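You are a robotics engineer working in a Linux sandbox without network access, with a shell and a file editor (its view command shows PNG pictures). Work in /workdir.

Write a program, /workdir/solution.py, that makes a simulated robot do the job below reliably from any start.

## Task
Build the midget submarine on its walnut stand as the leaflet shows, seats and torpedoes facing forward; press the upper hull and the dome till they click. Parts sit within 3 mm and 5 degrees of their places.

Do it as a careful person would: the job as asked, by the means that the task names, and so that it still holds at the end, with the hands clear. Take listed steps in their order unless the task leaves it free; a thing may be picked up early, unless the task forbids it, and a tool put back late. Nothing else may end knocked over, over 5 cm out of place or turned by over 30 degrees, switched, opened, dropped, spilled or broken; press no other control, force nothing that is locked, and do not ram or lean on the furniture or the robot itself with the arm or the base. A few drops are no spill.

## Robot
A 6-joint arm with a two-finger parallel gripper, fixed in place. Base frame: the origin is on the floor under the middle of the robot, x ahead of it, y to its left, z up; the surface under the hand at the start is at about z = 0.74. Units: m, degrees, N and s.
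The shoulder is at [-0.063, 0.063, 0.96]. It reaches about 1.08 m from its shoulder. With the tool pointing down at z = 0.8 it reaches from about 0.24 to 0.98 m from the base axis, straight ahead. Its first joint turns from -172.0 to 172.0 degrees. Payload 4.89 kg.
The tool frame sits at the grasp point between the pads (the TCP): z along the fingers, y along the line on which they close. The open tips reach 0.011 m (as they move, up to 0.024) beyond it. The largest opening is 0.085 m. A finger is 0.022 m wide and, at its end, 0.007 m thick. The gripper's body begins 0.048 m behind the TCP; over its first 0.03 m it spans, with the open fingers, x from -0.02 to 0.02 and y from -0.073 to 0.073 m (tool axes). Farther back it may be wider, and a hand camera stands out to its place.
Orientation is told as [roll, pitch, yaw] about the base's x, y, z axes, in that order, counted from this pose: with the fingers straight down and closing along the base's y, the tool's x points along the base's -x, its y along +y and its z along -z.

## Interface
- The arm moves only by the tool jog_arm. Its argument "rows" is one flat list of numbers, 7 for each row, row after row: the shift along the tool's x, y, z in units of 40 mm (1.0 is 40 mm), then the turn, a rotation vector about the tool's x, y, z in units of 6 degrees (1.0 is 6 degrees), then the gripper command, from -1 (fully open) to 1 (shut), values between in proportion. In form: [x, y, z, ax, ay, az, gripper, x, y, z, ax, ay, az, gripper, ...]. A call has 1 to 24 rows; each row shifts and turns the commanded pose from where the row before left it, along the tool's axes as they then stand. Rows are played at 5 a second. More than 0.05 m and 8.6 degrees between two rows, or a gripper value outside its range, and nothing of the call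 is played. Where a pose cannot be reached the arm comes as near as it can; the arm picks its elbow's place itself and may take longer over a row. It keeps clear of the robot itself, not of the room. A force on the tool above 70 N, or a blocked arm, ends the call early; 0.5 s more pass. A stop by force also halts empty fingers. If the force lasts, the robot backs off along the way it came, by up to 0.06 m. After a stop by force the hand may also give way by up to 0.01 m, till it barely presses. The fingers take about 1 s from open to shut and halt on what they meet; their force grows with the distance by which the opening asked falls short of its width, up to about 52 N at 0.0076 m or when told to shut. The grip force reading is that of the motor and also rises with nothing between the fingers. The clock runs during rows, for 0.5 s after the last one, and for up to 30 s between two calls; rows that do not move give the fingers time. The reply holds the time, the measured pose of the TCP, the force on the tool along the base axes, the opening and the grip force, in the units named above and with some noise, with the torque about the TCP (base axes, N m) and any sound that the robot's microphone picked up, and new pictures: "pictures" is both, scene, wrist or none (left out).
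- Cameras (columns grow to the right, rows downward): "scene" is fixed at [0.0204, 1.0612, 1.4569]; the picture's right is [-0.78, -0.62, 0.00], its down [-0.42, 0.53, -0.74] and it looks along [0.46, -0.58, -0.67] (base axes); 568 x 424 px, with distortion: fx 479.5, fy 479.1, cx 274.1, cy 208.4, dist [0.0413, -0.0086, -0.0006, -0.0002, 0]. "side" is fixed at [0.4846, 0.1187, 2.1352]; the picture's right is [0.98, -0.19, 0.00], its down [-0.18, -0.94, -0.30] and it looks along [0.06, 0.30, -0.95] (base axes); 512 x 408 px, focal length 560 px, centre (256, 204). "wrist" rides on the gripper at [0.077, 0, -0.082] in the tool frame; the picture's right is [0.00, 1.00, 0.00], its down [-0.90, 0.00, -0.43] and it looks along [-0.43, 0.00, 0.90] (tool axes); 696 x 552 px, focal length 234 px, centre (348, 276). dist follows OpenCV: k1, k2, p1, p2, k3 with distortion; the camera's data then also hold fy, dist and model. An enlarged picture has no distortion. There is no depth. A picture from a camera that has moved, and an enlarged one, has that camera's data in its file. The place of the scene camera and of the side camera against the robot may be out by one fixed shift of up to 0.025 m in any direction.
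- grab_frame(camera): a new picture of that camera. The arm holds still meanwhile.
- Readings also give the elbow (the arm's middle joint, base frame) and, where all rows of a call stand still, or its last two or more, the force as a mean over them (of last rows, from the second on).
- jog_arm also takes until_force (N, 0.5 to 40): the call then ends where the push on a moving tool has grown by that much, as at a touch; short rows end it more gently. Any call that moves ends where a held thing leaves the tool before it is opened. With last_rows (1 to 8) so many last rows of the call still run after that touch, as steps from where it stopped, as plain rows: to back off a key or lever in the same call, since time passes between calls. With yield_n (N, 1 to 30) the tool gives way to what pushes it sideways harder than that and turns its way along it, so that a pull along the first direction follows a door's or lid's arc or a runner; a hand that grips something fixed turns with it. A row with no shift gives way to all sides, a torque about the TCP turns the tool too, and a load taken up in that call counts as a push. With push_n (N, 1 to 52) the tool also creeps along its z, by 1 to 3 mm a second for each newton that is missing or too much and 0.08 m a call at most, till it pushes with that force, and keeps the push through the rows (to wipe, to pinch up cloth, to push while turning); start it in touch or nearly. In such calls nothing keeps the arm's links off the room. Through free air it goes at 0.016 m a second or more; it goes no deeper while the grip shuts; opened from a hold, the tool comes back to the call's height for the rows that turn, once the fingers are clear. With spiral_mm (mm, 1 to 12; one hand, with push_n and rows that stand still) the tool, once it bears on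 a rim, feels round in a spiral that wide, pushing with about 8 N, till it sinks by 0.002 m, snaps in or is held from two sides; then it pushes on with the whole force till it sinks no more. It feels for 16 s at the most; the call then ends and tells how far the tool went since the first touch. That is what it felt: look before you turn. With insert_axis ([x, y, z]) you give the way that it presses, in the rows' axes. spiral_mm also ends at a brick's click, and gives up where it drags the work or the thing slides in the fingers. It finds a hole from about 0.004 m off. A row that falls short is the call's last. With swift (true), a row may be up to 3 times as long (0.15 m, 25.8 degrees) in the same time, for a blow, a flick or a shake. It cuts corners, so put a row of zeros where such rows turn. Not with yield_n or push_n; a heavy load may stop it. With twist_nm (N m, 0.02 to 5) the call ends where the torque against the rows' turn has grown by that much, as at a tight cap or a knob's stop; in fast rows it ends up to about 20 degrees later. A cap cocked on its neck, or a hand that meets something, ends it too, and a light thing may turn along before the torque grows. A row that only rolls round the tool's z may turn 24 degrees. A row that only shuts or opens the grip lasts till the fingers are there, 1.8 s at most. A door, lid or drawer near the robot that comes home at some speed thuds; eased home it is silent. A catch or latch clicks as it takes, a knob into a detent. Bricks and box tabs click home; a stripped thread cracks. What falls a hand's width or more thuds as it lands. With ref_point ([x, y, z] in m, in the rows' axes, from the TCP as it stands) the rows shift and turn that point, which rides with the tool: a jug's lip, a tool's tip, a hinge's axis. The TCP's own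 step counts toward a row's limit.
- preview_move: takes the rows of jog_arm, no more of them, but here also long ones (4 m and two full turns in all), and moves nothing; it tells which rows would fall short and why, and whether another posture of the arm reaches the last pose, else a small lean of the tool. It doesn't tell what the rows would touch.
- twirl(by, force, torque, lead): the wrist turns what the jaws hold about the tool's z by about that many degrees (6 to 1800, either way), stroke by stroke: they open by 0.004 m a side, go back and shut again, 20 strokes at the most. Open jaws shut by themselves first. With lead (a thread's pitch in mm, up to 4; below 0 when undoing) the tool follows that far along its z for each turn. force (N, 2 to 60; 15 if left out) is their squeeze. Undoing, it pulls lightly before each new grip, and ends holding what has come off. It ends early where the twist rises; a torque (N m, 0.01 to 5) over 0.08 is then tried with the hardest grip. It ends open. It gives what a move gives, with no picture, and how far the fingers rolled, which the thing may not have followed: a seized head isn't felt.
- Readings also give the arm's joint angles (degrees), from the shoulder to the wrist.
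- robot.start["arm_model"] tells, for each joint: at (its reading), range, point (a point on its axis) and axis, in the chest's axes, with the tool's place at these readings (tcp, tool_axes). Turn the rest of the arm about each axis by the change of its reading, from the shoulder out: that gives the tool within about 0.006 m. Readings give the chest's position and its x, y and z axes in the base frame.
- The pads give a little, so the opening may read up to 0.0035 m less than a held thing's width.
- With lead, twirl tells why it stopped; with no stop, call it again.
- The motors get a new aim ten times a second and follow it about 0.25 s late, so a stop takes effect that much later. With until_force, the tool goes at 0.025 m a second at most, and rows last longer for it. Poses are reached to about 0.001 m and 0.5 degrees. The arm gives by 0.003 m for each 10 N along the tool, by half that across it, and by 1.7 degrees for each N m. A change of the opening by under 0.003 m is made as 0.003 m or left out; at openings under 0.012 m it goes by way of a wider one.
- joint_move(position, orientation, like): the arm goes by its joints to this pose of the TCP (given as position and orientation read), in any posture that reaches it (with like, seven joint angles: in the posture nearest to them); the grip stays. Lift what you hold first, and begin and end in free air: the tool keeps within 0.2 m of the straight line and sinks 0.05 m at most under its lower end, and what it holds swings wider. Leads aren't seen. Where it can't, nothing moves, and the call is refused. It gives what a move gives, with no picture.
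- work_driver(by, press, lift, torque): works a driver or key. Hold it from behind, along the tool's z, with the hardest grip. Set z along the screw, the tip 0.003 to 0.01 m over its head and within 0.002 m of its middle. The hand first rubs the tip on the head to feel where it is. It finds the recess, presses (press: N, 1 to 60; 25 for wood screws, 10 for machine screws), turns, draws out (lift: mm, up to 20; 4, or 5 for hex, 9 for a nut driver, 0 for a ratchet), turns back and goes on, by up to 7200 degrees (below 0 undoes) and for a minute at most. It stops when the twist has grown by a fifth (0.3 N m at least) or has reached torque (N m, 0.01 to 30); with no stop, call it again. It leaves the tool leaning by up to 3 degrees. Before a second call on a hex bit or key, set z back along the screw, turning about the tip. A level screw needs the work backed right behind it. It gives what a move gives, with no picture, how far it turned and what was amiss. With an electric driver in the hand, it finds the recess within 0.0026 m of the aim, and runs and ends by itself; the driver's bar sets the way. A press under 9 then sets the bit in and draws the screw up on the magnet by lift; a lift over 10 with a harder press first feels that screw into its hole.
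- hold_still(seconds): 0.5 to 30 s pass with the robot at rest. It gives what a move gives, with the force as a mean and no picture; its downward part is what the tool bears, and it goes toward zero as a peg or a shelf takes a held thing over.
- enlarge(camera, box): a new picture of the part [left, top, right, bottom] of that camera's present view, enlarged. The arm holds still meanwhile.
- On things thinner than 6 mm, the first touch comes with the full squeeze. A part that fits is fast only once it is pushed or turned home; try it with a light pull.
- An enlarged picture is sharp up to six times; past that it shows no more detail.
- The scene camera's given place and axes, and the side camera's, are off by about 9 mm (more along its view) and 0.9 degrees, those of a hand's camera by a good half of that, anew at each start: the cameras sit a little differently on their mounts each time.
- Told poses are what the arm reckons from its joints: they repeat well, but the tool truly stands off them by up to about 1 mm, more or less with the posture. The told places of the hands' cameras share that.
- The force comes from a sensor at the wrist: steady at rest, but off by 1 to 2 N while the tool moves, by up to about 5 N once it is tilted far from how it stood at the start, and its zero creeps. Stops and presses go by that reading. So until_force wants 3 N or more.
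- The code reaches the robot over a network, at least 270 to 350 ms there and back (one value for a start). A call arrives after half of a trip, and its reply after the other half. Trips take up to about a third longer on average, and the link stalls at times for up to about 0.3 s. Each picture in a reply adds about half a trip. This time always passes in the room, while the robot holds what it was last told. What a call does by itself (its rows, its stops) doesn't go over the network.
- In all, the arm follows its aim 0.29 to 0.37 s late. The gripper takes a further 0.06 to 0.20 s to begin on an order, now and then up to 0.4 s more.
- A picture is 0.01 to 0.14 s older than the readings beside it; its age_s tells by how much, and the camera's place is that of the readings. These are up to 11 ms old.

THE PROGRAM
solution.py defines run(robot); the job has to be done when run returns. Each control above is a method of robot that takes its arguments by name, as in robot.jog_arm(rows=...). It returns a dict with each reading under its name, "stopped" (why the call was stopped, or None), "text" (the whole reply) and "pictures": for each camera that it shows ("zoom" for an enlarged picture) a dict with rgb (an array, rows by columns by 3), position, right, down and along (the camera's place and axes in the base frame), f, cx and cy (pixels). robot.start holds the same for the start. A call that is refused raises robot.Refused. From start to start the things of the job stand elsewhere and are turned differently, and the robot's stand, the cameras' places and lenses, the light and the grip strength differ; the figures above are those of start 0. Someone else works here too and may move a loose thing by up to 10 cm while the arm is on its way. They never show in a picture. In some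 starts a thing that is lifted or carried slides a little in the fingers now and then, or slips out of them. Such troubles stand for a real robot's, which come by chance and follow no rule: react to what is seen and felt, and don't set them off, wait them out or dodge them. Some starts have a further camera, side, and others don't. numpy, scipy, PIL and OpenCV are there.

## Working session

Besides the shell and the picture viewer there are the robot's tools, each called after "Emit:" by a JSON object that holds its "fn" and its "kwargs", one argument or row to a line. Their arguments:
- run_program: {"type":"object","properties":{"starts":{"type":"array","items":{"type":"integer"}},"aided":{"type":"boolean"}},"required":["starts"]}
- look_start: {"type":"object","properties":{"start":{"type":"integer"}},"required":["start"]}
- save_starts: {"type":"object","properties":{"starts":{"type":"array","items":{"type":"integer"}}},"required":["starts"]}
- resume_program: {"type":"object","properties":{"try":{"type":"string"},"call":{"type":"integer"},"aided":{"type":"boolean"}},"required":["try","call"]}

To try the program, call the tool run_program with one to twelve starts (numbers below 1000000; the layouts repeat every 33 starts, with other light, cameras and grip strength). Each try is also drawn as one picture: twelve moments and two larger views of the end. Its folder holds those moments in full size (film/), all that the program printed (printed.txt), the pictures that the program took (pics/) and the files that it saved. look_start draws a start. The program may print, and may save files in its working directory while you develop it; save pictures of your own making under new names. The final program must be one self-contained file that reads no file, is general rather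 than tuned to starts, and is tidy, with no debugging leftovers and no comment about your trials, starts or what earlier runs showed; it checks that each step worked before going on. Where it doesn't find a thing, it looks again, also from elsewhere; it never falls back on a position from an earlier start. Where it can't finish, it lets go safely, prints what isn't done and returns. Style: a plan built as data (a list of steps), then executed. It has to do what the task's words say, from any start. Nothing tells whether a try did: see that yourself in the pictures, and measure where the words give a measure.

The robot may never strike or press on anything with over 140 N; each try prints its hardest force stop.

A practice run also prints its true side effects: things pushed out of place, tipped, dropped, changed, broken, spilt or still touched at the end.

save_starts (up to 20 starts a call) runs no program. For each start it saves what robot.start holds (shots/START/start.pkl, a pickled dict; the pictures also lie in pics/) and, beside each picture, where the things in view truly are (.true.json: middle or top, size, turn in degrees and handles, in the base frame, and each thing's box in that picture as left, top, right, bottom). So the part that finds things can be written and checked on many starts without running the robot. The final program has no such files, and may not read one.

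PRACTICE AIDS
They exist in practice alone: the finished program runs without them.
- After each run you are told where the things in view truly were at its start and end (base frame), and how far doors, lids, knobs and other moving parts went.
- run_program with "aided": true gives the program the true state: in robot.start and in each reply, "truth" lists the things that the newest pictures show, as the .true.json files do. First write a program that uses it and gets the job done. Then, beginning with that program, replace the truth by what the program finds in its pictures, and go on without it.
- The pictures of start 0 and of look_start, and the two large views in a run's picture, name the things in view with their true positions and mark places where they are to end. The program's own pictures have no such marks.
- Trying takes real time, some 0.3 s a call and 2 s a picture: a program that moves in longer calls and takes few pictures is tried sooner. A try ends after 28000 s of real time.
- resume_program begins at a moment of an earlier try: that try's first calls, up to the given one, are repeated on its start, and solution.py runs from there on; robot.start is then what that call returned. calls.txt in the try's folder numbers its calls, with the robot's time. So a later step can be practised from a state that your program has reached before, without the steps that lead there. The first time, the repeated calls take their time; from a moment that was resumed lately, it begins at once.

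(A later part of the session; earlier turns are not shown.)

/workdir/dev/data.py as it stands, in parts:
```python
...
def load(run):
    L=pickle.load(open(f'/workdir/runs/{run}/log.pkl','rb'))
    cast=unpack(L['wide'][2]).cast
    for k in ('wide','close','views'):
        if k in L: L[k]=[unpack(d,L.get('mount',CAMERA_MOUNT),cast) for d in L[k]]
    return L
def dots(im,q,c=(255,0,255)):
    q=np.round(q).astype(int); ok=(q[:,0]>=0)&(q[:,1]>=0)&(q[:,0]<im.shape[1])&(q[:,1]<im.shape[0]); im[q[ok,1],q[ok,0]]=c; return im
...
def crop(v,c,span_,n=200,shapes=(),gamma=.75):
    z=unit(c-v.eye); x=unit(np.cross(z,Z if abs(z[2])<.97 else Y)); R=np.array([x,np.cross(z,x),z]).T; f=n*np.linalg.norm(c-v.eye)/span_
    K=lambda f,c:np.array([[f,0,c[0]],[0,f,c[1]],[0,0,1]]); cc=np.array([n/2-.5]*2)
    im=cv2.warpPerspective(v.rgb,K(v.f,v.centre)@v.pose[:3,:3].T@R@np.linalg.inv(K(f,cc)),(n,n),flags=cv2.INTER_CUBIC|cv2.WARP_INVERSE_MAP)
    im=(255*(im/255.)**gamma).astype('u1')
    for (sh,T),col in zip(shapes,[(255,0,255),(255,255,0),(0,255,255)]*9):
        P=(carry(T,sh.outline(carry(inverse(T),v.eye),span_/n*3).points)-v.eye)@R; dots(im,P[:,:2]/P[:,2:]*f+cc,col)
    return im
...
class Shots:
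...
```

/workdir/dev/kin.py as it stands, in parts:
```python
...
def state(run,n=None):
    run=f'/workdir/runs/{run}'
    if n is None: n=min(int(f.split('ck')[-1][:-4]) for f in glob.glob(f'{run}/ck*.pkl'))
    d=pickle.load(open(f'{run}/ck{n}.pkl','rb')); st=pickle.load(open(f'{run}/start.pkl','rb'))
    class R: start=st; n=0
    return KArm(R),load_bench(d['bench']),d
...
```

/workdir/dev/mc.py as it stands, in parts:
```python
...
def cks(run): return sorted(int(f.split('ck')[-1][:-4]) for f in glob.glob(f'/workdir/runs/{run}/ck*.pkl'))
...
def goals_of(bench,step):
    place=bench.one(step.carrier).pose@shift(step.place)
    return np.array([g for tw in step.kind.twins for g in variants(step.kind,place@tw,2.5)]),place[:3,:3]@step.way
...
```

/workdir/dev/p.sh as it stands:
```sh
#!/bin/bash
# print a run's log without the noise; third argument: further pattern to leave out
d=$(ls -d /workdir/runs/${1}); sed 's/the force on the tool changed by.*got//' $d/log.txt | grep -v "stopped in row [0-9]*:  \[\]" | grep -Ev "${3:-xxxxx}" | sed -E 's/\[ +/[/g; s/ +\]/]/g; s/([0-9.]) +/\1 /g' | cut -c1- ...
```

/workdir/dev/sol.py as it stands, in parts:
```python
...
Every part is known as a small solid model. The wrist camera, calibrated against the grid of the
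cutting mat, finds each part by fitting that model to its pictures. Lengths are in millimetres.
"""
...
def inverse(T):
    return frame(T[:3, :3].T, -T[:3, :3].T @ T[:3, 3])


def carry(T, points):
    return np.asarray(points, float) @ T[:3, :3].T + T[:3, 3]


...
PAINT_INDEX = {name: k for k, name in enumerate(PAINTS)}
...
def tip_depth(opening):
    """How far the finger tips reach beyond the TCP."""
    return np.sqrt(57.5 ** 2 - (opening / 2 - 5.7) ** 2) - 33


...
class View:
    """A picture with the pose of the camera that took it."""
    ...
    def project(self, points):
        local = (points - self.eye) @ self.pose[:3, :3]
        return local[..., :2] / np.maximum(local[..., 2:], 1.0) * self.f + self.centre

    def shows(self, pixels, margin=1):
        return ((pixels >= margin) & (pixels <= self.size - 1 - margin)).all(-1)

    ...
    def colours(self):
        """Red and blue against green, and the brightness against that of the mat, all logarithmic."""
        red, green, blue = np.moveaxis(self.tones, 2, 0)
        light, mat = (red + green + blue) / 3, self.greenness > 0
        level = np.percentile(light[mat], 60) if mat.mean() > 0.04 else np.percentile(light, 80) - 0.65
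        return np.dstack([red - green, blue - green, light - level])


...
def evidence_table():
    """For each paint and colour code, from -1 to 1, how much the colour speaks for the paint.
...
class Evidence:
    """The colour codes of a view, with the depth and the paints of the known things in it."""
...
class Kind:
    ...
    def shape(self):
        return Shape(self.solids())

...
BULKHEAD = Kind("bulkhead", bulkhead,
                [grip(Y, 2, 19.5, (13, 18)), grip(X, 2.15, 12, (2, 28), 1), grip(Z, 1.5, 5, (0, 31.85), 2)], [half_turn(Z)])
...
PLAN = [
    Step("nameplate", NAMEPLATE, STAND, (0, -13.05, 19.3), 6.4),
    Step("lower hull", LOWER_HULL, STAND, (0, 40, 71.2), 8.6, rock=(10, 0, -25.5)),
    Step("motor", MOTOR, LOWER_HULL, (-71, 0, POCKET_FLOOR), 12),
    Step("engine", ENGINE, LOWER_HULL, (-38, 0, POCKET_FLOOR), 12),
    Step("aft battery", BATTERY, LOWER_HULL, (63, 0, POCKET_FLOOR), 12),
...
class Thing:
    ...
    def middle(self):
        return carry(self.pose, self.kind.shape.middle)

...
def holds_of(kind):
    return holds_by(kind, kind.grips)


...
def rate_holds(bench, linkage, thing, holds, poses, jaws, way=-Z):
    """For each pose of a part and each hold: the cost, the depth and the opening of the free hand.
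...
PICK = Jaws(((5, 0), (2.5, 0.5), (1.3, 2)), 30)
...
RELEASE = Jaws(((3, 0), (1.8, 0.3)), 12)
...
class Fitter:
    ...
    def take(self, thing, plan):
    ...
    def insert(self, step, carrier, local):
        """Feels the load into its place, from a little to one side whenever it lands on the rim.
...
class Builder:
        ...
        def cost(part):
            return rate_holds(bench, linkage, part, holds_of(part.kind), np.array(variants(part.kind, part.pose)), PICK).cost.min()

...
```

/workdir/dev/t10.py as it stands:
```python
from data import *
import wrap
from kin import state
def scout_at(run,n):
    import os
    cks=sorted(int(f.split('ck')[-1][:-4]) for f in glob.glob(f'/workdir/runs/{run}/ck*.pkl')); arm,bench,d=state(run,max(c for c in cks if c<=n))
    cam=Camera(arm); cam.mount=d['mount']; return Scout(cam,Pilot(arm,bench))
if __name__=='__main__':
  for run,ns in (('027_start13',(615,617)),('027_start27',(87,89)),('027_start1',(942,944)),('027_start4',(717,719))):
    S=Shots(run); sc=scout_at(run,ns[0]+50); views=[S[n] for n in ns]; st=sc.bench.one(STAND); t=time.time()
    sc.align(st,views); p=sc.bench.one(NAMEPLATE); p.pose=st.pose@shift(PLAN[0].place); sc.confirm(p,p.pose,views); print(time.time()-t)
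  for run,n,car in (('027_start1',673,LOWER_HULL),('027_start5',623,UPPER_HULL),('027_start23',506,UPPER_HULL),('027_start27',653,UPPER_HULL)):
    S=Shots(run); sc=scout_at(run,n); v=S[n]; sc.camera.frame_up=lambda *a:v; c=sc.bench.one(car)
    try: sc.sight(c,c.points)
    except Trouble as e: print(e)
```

```bash
cd /workdir; for d in runs/030_start33*/ runs/029_start33*/; do python - $d <<'E'
import json,sys,os,numpy as np
d=sys.argv[1]; print(d[5:-1],*[(c,np.round(json.load(open(d+f'pics/000_{c}.json'))['position'],2).tolist()) for c in ('scene','side') if os.path.exists(d+f'pics/000_{c}.json')])
E
done; cat runs/030_start3320/pics/000_scene.json | head -c 700; python -c "
import cv2,numpy as np
a=cv2.imread('runs/030_start3320/pics/000_side.png'); b=cv2.imread('runs/030_start3320/pics/000_scene.png'); h=500
cv2.imwrite('/tmp/a.png',np.hstack([cv2.resize(i,(i.shape[1]*h//i.shape[0],h)) for i in (a,b)]))"
```

```text
030_start3311 ('scene', [-0.14, 0.7, 1.6]) ('side', [0.24, 0.27, 2.13])
030_start3315 ('scene', [-0.02, 0.66, 1.64]) ('side', [0.39, 0.24, 1.8])
030_start3316 ('scene', [-0.68, 0.81, 1.55]) ('side', [0.56, 0.35, 1.88])
030_start3318 ('scene', [-0.28, 0.43, 1.48]) ('side', [0.5, 0.12, 1.81])
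030_start3319 ('scene', [-0.28, 0.74, 1.77]) ('side', [0.52, 0.17, 1.8])
030_start3320 ('scene', [0.31, -0.23, 1.55]) ('side', [0.24, 0.35, 1.83])
030_start3321 ('scene', [-0.13, 0.64, 1.48]) ('side', [0.41, 0.24, 1.81])
030_start3324 ('scene', [-0.3, 0.38, 1.45]) ('side', [0.03, 0.27, 2.11])
029_start3300 ('scene', [-0.21, 0.6, 1.49]) ('side', [0.51, 0.31, 1.82])
029_start3302 ('scene', [-0.01, 0.54, 1.58]) ('side', [0.6, 0.1, 1.78])
029_start3303 ('scene', [0.01, 1.05, 1.43]) ('side', [0.45, 0.3, 1.82])
029_start3306 ('scene', [-0.12, 0.77, 1.6]) ('side', [0.28, 0.39, 1.82])
029_start3317 ('scene', [-0.56, 0.59, 1.73]) ('side', [0.33, -0.05, 2.1])
029_start3322 ('scene', [-0.11, 0.51, 1.59]) ('side', [0.46, 0.25, 1.82])
029_start3326 ('scene', [-0.28, 0.83, 1.43]) ('side', [0.39, 0.32, 1.82])
029_start3329 ('scene', [0.49, -0.12, 1.66]) ('side', [0.57, 0.59, 1.8])
{"position": [0.3088, -0.2342, 1.5506], "right": [0.9937, -0.112, 0.0], "down": [-0.0791, -0.702, -0.7078], "along": [0.0793, 0.7034, -0.7064], "f": 484.4, "cx": 274.1, "cy": 208.4, "fy": 484.1, "dist": [0.0413, -0.0086, -0.0006, -0.0002, 0], "model": "radial", "age_s": 0.088}
```

View /tmp/a.png

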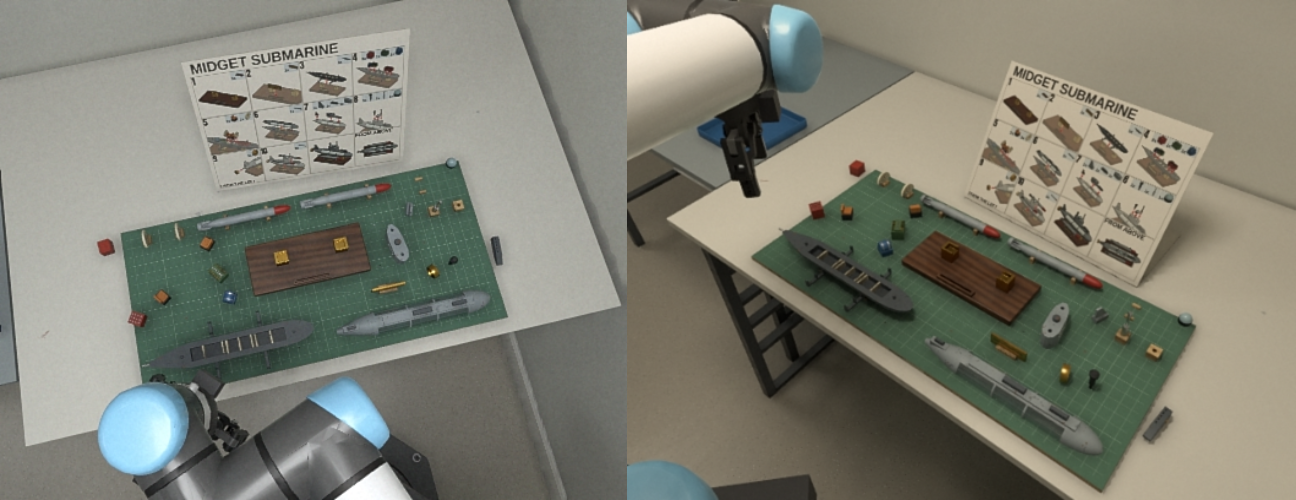

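```bash
cd /workdir/dev; cat > t21.py <<'E'
from kin import *
from data import dots
ims=[]
for run in sys.argv[1:]:
    arm,bench,d=state(run); pics=arm.robot.start['pictures']
    for c in ('side','scene'):
        v=View(pics[c]); im=v.rgb.copy()
        def line(a,b,col): dots(im,v.project(carry(bench.mat,np.linspace(a,b,150))),col)
        for x in (-600,600): line((x,-220,-10),(x,500,-10),(255,0,255))
        for y in (-220,500): line((-600,y,-10),(600,y,-10),(255,0,255))
        line((620,-900,-750),(620,600,-750),(0,0,255)); line((-900,600,-750),(620,600,-750),(0,0,255))
        im=cv2.resize(im,(400,300),interpolation=cv2.INTER_AREA); cv2.putText(im,run[9:]+' %s'%bench.mat[:2,3].round(),(4,16),0,.5,(255,0,0),1); ims.append(im)
cv2.imwrite('/tmp/a.png',np.vstack([np.hstack(ims[i:i+4]) for i in range(0,len(ims),4)])[...,::-1])
E
python t21.py 030_start33{20,11,15,16,18,24} 029_start33{29,02}
```

```text
(no output)
```

View /tmp/a.png

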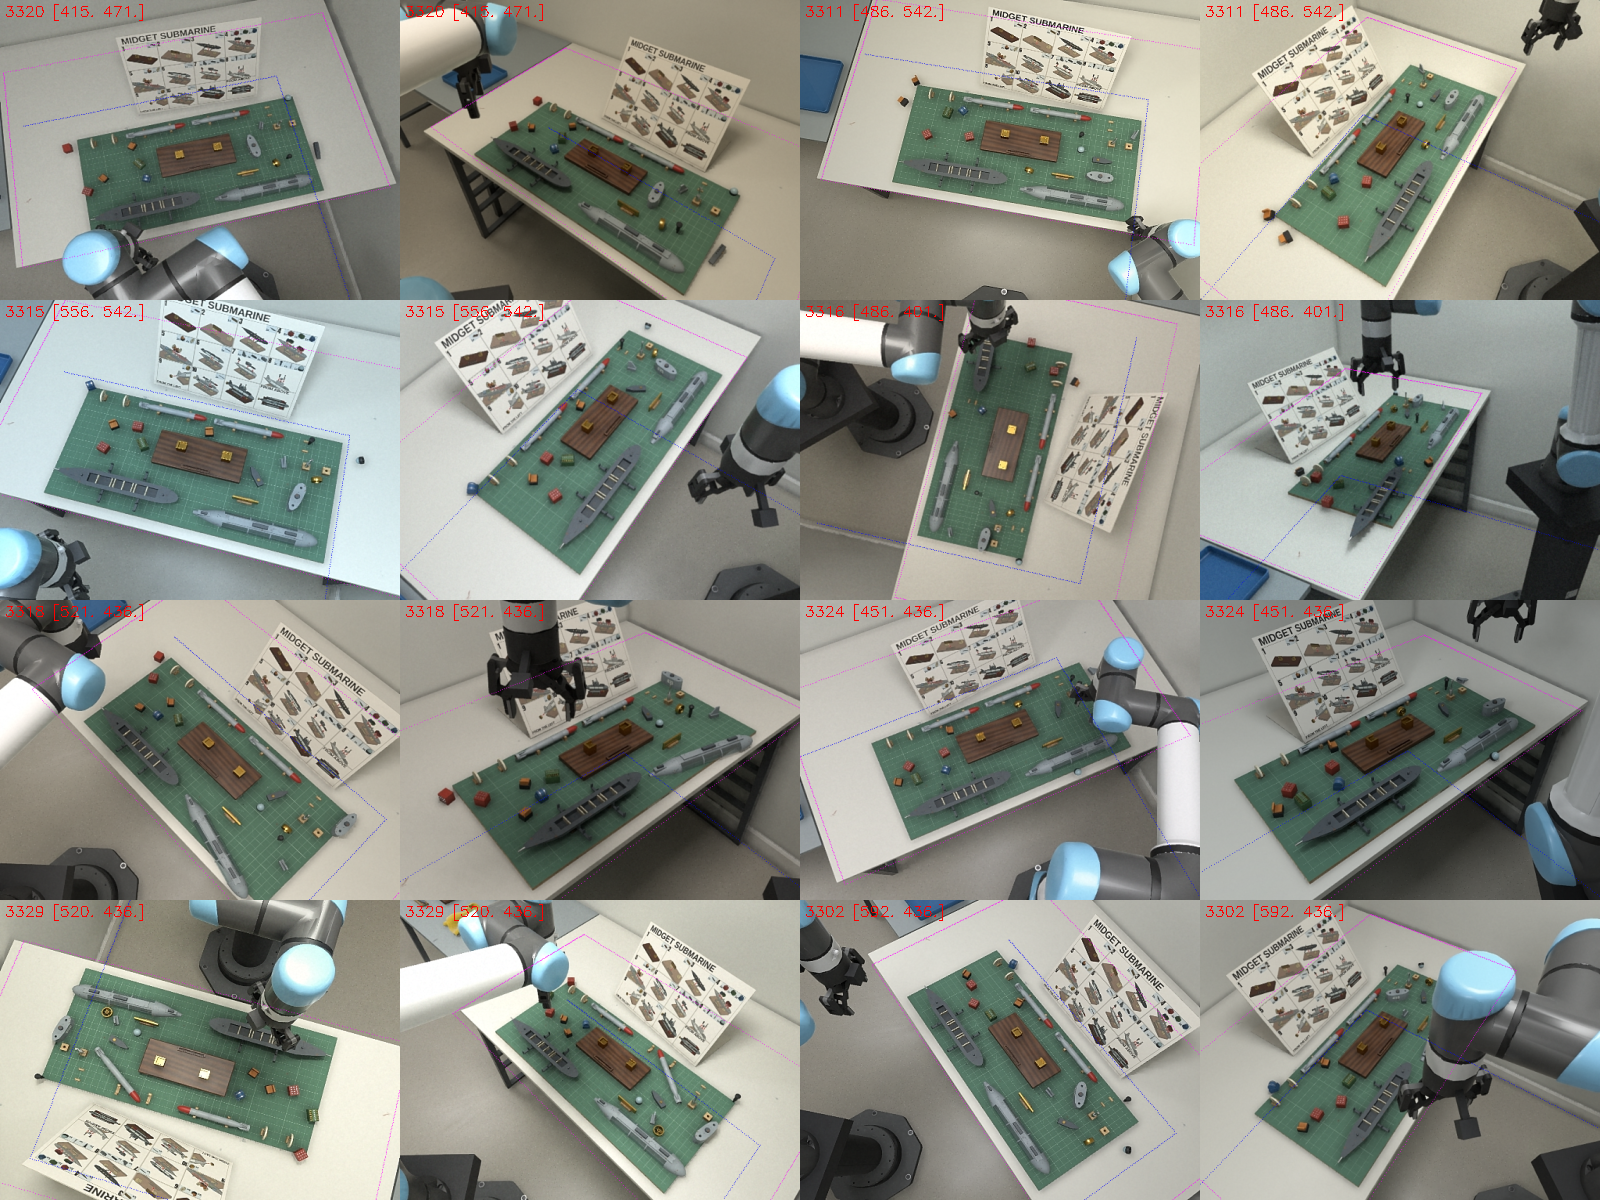

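```bash
cd /workdir/dev; cat > /tmp/t.py <<'E'
import sys; sys.path.insert(0,'/workdir/dev')
from t10 import *
import mc
run='030_start3319'; print(mc.cks(run)); sc=scout_at(run,408); c=np.array([505,546,761.]); print(carry(inverse(sc.bench.mat),c))
S=Shots(run); vs=[S[n] for n in sorted(S.meta) if 409<n<530]; vs=[v for v in vs if v.shows(v.project(c),10)]
ims=[crop(v,c,110,200) for v in vs][:28]
for im,v in zip(ims,vs): cv2.putText(im,str(v.n),(4,16),0,.6,(255,255,0),2)
ims+=[0*ims[0]]*(-len(ims)%7); cv2.imwrite('/tmp/a.png',np.vstack([np.hstack(ims[i:i+7]) for i in range(0,len(ims),7)])[...,::-1])
E
python /tmp/t.py; cd ..; dev/p.sh 030_start3319 200 "^    (sight|measure|align|square|load|held)|ODD ..stops" | awk '/TAKE bulkhead final 0/{p=1} p' | head -8
```

```text
[60, 112, 141, 179, 205, 230, 254, 274, 295, 321, 347, 372, 398, 508, 654]
[-139.26   15.25   10.15]
TAKE bulkhead final 0 cost 6.0 w 32.8 open 43/-1 tilt 53>-1 tip [-0.8 7.2 15.1] axis [-0. -0. -1.] #679 t=1679
fore bulkhead: the fingers met something on their way
fore bulkhead: the stand is not where it should be
    seek bulkhead 0.22 [-103. 19. 3.] tilt 91
fore bulkhead: the stand is not where it should be
    seek torpedo 0.57 [112. 151. 15.] tilt 0
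    seek bulkhead 0.41 [389. -159. 21.] tilt 97
fore bulkhead: the stand is not where it should be
```

View /tmp/a.png

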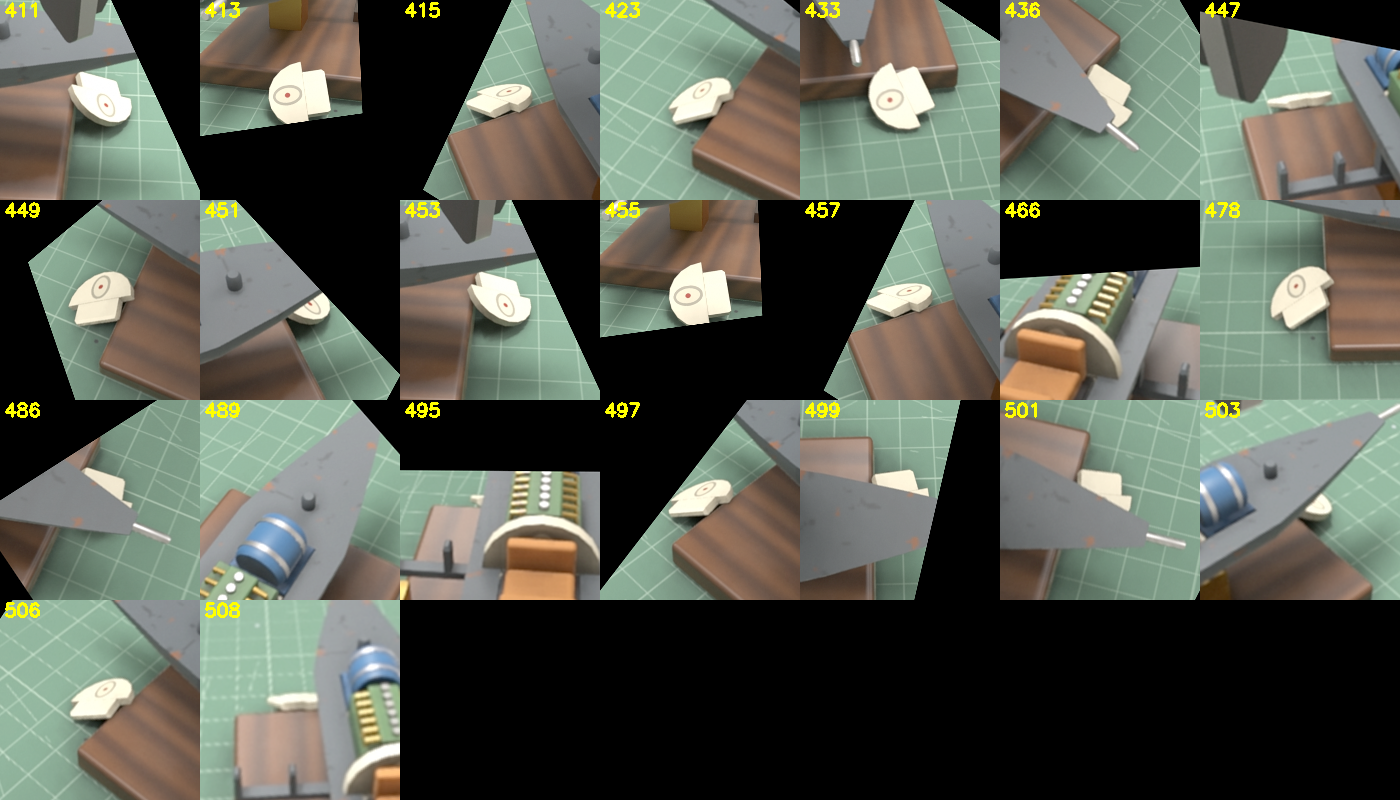

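```bash
cd /workdir/dev; cat > /tmp/t.py <<'E'
import sys; sys.path.insert(0,'/workdir/dev')
from t10 import *
import mc
run='030_start3319'; c=np.array([505,546,761.]); S=Shots(run)
for n in (411,413,415,423,433,449,455,478):
    v=S[n]; q=v.project(c+[0,0,2]).round().astype(int); e=Evidence(v); s=np.s_[q[1]-8:q[1]+8,q[0]-8:q[0]+8]
    print(n,np.median(v.rgb[s],(0,1)),np.median(v.colours[s],(0,1)).round(3),np.median(evidence_table()[PAINT_INDEX['cream']][e.codes[s]]))
print([(d.round(2),round(m)) for d,m in BULKHEAD.footings if m>8])
for run,n in (('030_start3315',None),('030_start3318',None)):
    print(mc.cks(run)[-8:])
    arm,bench,d=state(run,mc.cks(run)[-2]); step=PLAN[len(d['extra'])]; part=min([t for t in bench.things if t.kind is BULKHEAD],key=lambda t:t.middle[2]); print(inverse(bench.mat)@part.pose)
    goals,way=mc.goals_of(bench,step); h=holds_of(BULKHEAD); take=rate_holds(bench,arm.linkage,part,h,part.pose[None],PICK); put=rate_holds(bench,arm.linkage,part,h,goals,RELEASE,way)
    for k in np.flatnonzero(np.isfinite(put.cost.min(0))): print('put',h.width[k],h.frames[k][:3,2].round(2),h.frames[k][:3,3].round(1),put.cost[:,k].min().round(1),take.cost[0,k].round(1),(h.least[k]+tip_depth(h.width[k])).round(1),(put.depth[:,k].min()+tip_depth(h.width[k])).round(1)) if h.frames[k][1,1]>.5 else 0
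    for k in np.flatnonzero(np.isfinite(take.cost.min(0))): print('take',h.width[k],h.frames[k][:3,2].round(2),h.frames[k][:3,3].round(1),take.cost[0,k].round(1),(take.depth[0,k]-h.least[k]).round(2)) if h.frames[k][1,1]>.5 else 0
E
python /tmp/t.py
```

```text
411 [255.  255.  241.5] [0.  0.  0.8] -0.9802515
413 [222.5 213.  186. ] [ 0.01 -0.05  0.43] 0.0985989
415 [254. 249. 214.] [ 0.   -0.06  0.62] 0.81578726
423 [255. 254. 223.] [0.   0.   0.53] -0.9734061
433 [255. 251. 218.] [ 0.   -0.03  0.67] -0.7930882
449 [235. 223. 191.] [ 0.02 -0.08  0.69] 0.9618655
455 [216.  206.5 181.5] [ 0.01 -0.05  0.42] 0.81578726
478 [250.  236.  203.5] [ 0.02 -0.07  0.64] 0.95359874
[(array([-1., -0., -0.]), 82), (array([ 1.,  0., -0.]), 82)]
[408, 467, 487, 507, 535, 561, 588, 615]
[[  0.87   0.    -0.49 -34.55]
 [ -0.     1.     0.   -97.93]
 [  0.49  -0.     0.87   1.11]
 [  0.     0.     0.     1.  ]]
put 39.0 [ 0.71  0.   -0.71] [ 6.6  0.  22.1] 2.9 inf -0.3 1.6
put 39.0 [ 0.5   0.   -0.87] [ 8.1  0.  20.2] 1.6 inf -0.4 2.0
put 39.0 [ 0.26  0.   -0.97] [-0.   0.  15.5] 1.6 2.0 -0.3 -0.1
put 39.0 [ 0.26  0.   -0.97] [ 9.   0.  17.9] 0.8 2.3 -0.3 2.3
put 39.0 [ 0.  0. -1.] [-0.   0.  15.5] 0.3 0.9 -0.2 2.8
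put 39.0 [ 0.  0. -1.] [ 9.3  0.  15.5] 0.6 1.2 -0.2 2.8
put 39.0 [ 0.  0. -1.] [-9.3  0.  15.5] 0.6 1.2 -0.2 2.8
put 39.0 [-0.26  0.   -0.97] [-0.   0.  15.5] 1.6 0.2 -0.3 -0.1
put 39.0 [-0.26  0.   -0.97] [-9.   0.  17.9] 0.8 0.5 -0.3 2.3
put 39.0 [-0.5   0.   -0.87] [-8.1  0.  20.2] 1.6 0.3 -0.4 2.0
put 39.0 [-0.71  0.   -0.71] [-6.6  0.  22.1] 2.9 0.5 -0.3 1.6
put 39.0 [-0.87  0.   -0.5 ] [-4.7  0.  23.6] 4.8 1.2 -0.2 3.1
take 39.0 [ 0.26  0.   -0.97] [-0.   0.  15.5] 2.0 5.2
take 39.0 [ 0.26  0.   -0.97] [ 9.   0.  17.9] 2.3 5.2
take 39.0 [ 0.  0. -1.] [-0.   0.  15.5] 0.9 5.2
take 39.0 [ 0.  0. -1.] [ 9.3  0.  15.5] 1.2 5.2
take 39.0 [ 0.  0. -1.] [-9.3  0.  15.5] 1.2 4.58
take 39.0 [-0.26  0.   -0.97] [-0.   0.  15.5] 0.2 5.2
take 39.0 [-0.26  0.   -0.97] [ 9.   0.  13.1] 0.5 5.2
take 39.0 [-0.26  0.   -0.97] [-9.   0.  17.9] 0.5 5.2
take 39.0 [-0.5   0.   -0.87] [-0.   0.  15.5] 0.0 5.2
take 39.0 [-0.5   0.   -0.87] [ 8.1  0.  10.8] 0.3 5.2
take 39.0 [-0.5   0.   -0.87] [-8.1  0.  20.2] 0.3 5.2
take 39.0 [-0.71  0.   -0.71] [-0.   0.  15.5] 0.2 5.2
take 39.0 [-0.71  0.   -0.71] [6.6 0.  8.9] 0.5 5.2
take 39.0 [-0.71  0.   -0.71] [-6.6  0.  22.1] 0.5 5.2
take 39.0 [-0.87  0.   -0.5 ] [-0.   0.  15.5] 0.9 5.2
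take 39.0 [-0.87  0.   -0.5 ] [4.7 0.  7.4] 1.3 4.14
take 39.0 [-0.87  0.   -0.5 ] [-4.7  0.  23.6] 1.2 5.2
take 39.0 [-0.97  0.   -0.26] [-0.   0.  15.5] 2.1 5.2
take 39.0 [-0.97  0.   -0.26] [-2.4  0.  24.5] 2.4 5.2
take 39.0 [-1.  0. -0.] [-0.   0.  24.8] 4.7 5.2
[389, 452, 472, 491, 511, 530, 548, 568]
[[  -0.     -0.97   -0.26 -282.24]
 [  -0.     -0.26    0.97  -29.94]
 [  -1.      0.     -0.      2.21]
 [   0.      0.      0.      1.  ]]
put 39.0 [ 0.71  0.   -0.71] [ 6.6  0.  22.1] 2.9 inf -0.3 1.6
put 39.0 [ 0.5   0.   -0.87] [ 8.1  0.  20.2] 1.6 inf -0.4 2.0
put 39.0 [ 0.26  0.   -0.97] [-0.   0.  15.5] 1.6 inf -0.3 -0.1
put 39.0 [ 0.26  0.   -0.97] [ 9.   0.  17.9] 0.8 inf -0.3 2.3
put 39.0 [ 0.  0. -1.] [-0.   0.  15.5] 0.3 inf -0.2 2.8
put 39.0 [ 0.  0. -1.] [ 9.3  0.  15.5] 0.6 inf -0.2 2.8
put 39.0 [ 0.  0. -1.] [-9.3  0.  15.5] 0.6 inf -0.2 2.8
put 39.0 [-0.26  0.   -0.97] [-0.   0.  15.5] 1.6 inf -0.3 -0.1
put 39.0 [-0.26  0.   -0.97] [-9.   0.  17.9] 0.8 inf -0.3 2.3
put 39.0 [-0.5   0.   -0.87] [-8.1  0.  20.2] 1.6 inf -0.4 2.0
put 39.0 [-0.71  0.   -0.71] [-6.6  0.  22.1] 2.9 inf -0.3 1.6
put 39.0 [-0.87  0.   -0.5 ] [-4.7  0.  23.6] 4.8 inf -0.2 3.1
take 39.0 [0.71 0.   0.71] [-6.6  0.  22.1] 3.6 0.45
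take 39.0 [0.87 0.   0.5 ] [-4.7  0.  23.6] 2.4 0.62
take 39.0 [0.97 0.   0.26] [-2.4  0.  24.5] 1.6 0.86
take 39.0 [1. 0. 0.] [-0.   0.  15.5] 0.9 1.18
take 39.0 [1. 0. 0.] [-0.   0.  24.8] 1.2 1.17
take 39.0 [1. 0. 0.] [0.  0.  6.2] 1.2 1.19
take 39.0 [ 0.97  0.   -0.26] [-2.4  0.   6.5] 1.6 0.86
take 39.0 [ 0.87  0.   -0.5 ] [-4.6  0.   7.4] 2.4 0.61
take 39.0 [ 0.71  0.   -0.71] [-6.6  0.   8.9] 3.7 0.45
```

```bash
cd /workdir; ls; wc -l src/*.py; cat solution.py; cat build.sh
```

```text
build.sh
dev
pics
runs
shots
solution.py
src
start0
    18 src/00_head.py
   265 src/10_geom.py
   189 src/20_kit.py
   182 src/30_arm.py
   198 src/40_camera.py
   106 src/50_fit.py
   313 src/55_search.py
    69 src/58_ground.py
    79 src/60_plan.py
   108 src/65_world.py
   232 src/70_holds.py
    95 src/75_pilot.py
   306 src/80_scout.py
   193 src/85_hands.py
   161 src/90_build.py
  2514 total
import sys; sys.path.insert(0,'/workdir/dev')
from wrap import *
RUN,CALL=None,94
def run(robot):
    tolog(); verbose(); sabotage(); sol.TRIES_PER_STEP=8; sol.SNAGS=(Trouble,)
    try:
        if not RUN: return sol.run(Proxy(robot))
        robot,arm,cam,bench,done=restore(robot,RUN,CALL); scout=Scout(cam,Pilot(arm,bench)); scout.n_stock=1
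        b=Builder(scout); b.surveyed=True; b.done={k:bench.things[i] for k,i in (done or {}).items()}; b.clicks_before={k:-1 for k in b.done}
        print('left',b.build()); b.retire()
    except Exception: traceback.print_exc(file=sys.stdout)
#!/bin/bash
# concatenates src into dev/sol.py (for development) 
cd /workdir; cat src/*.py > dev/sol.py
```

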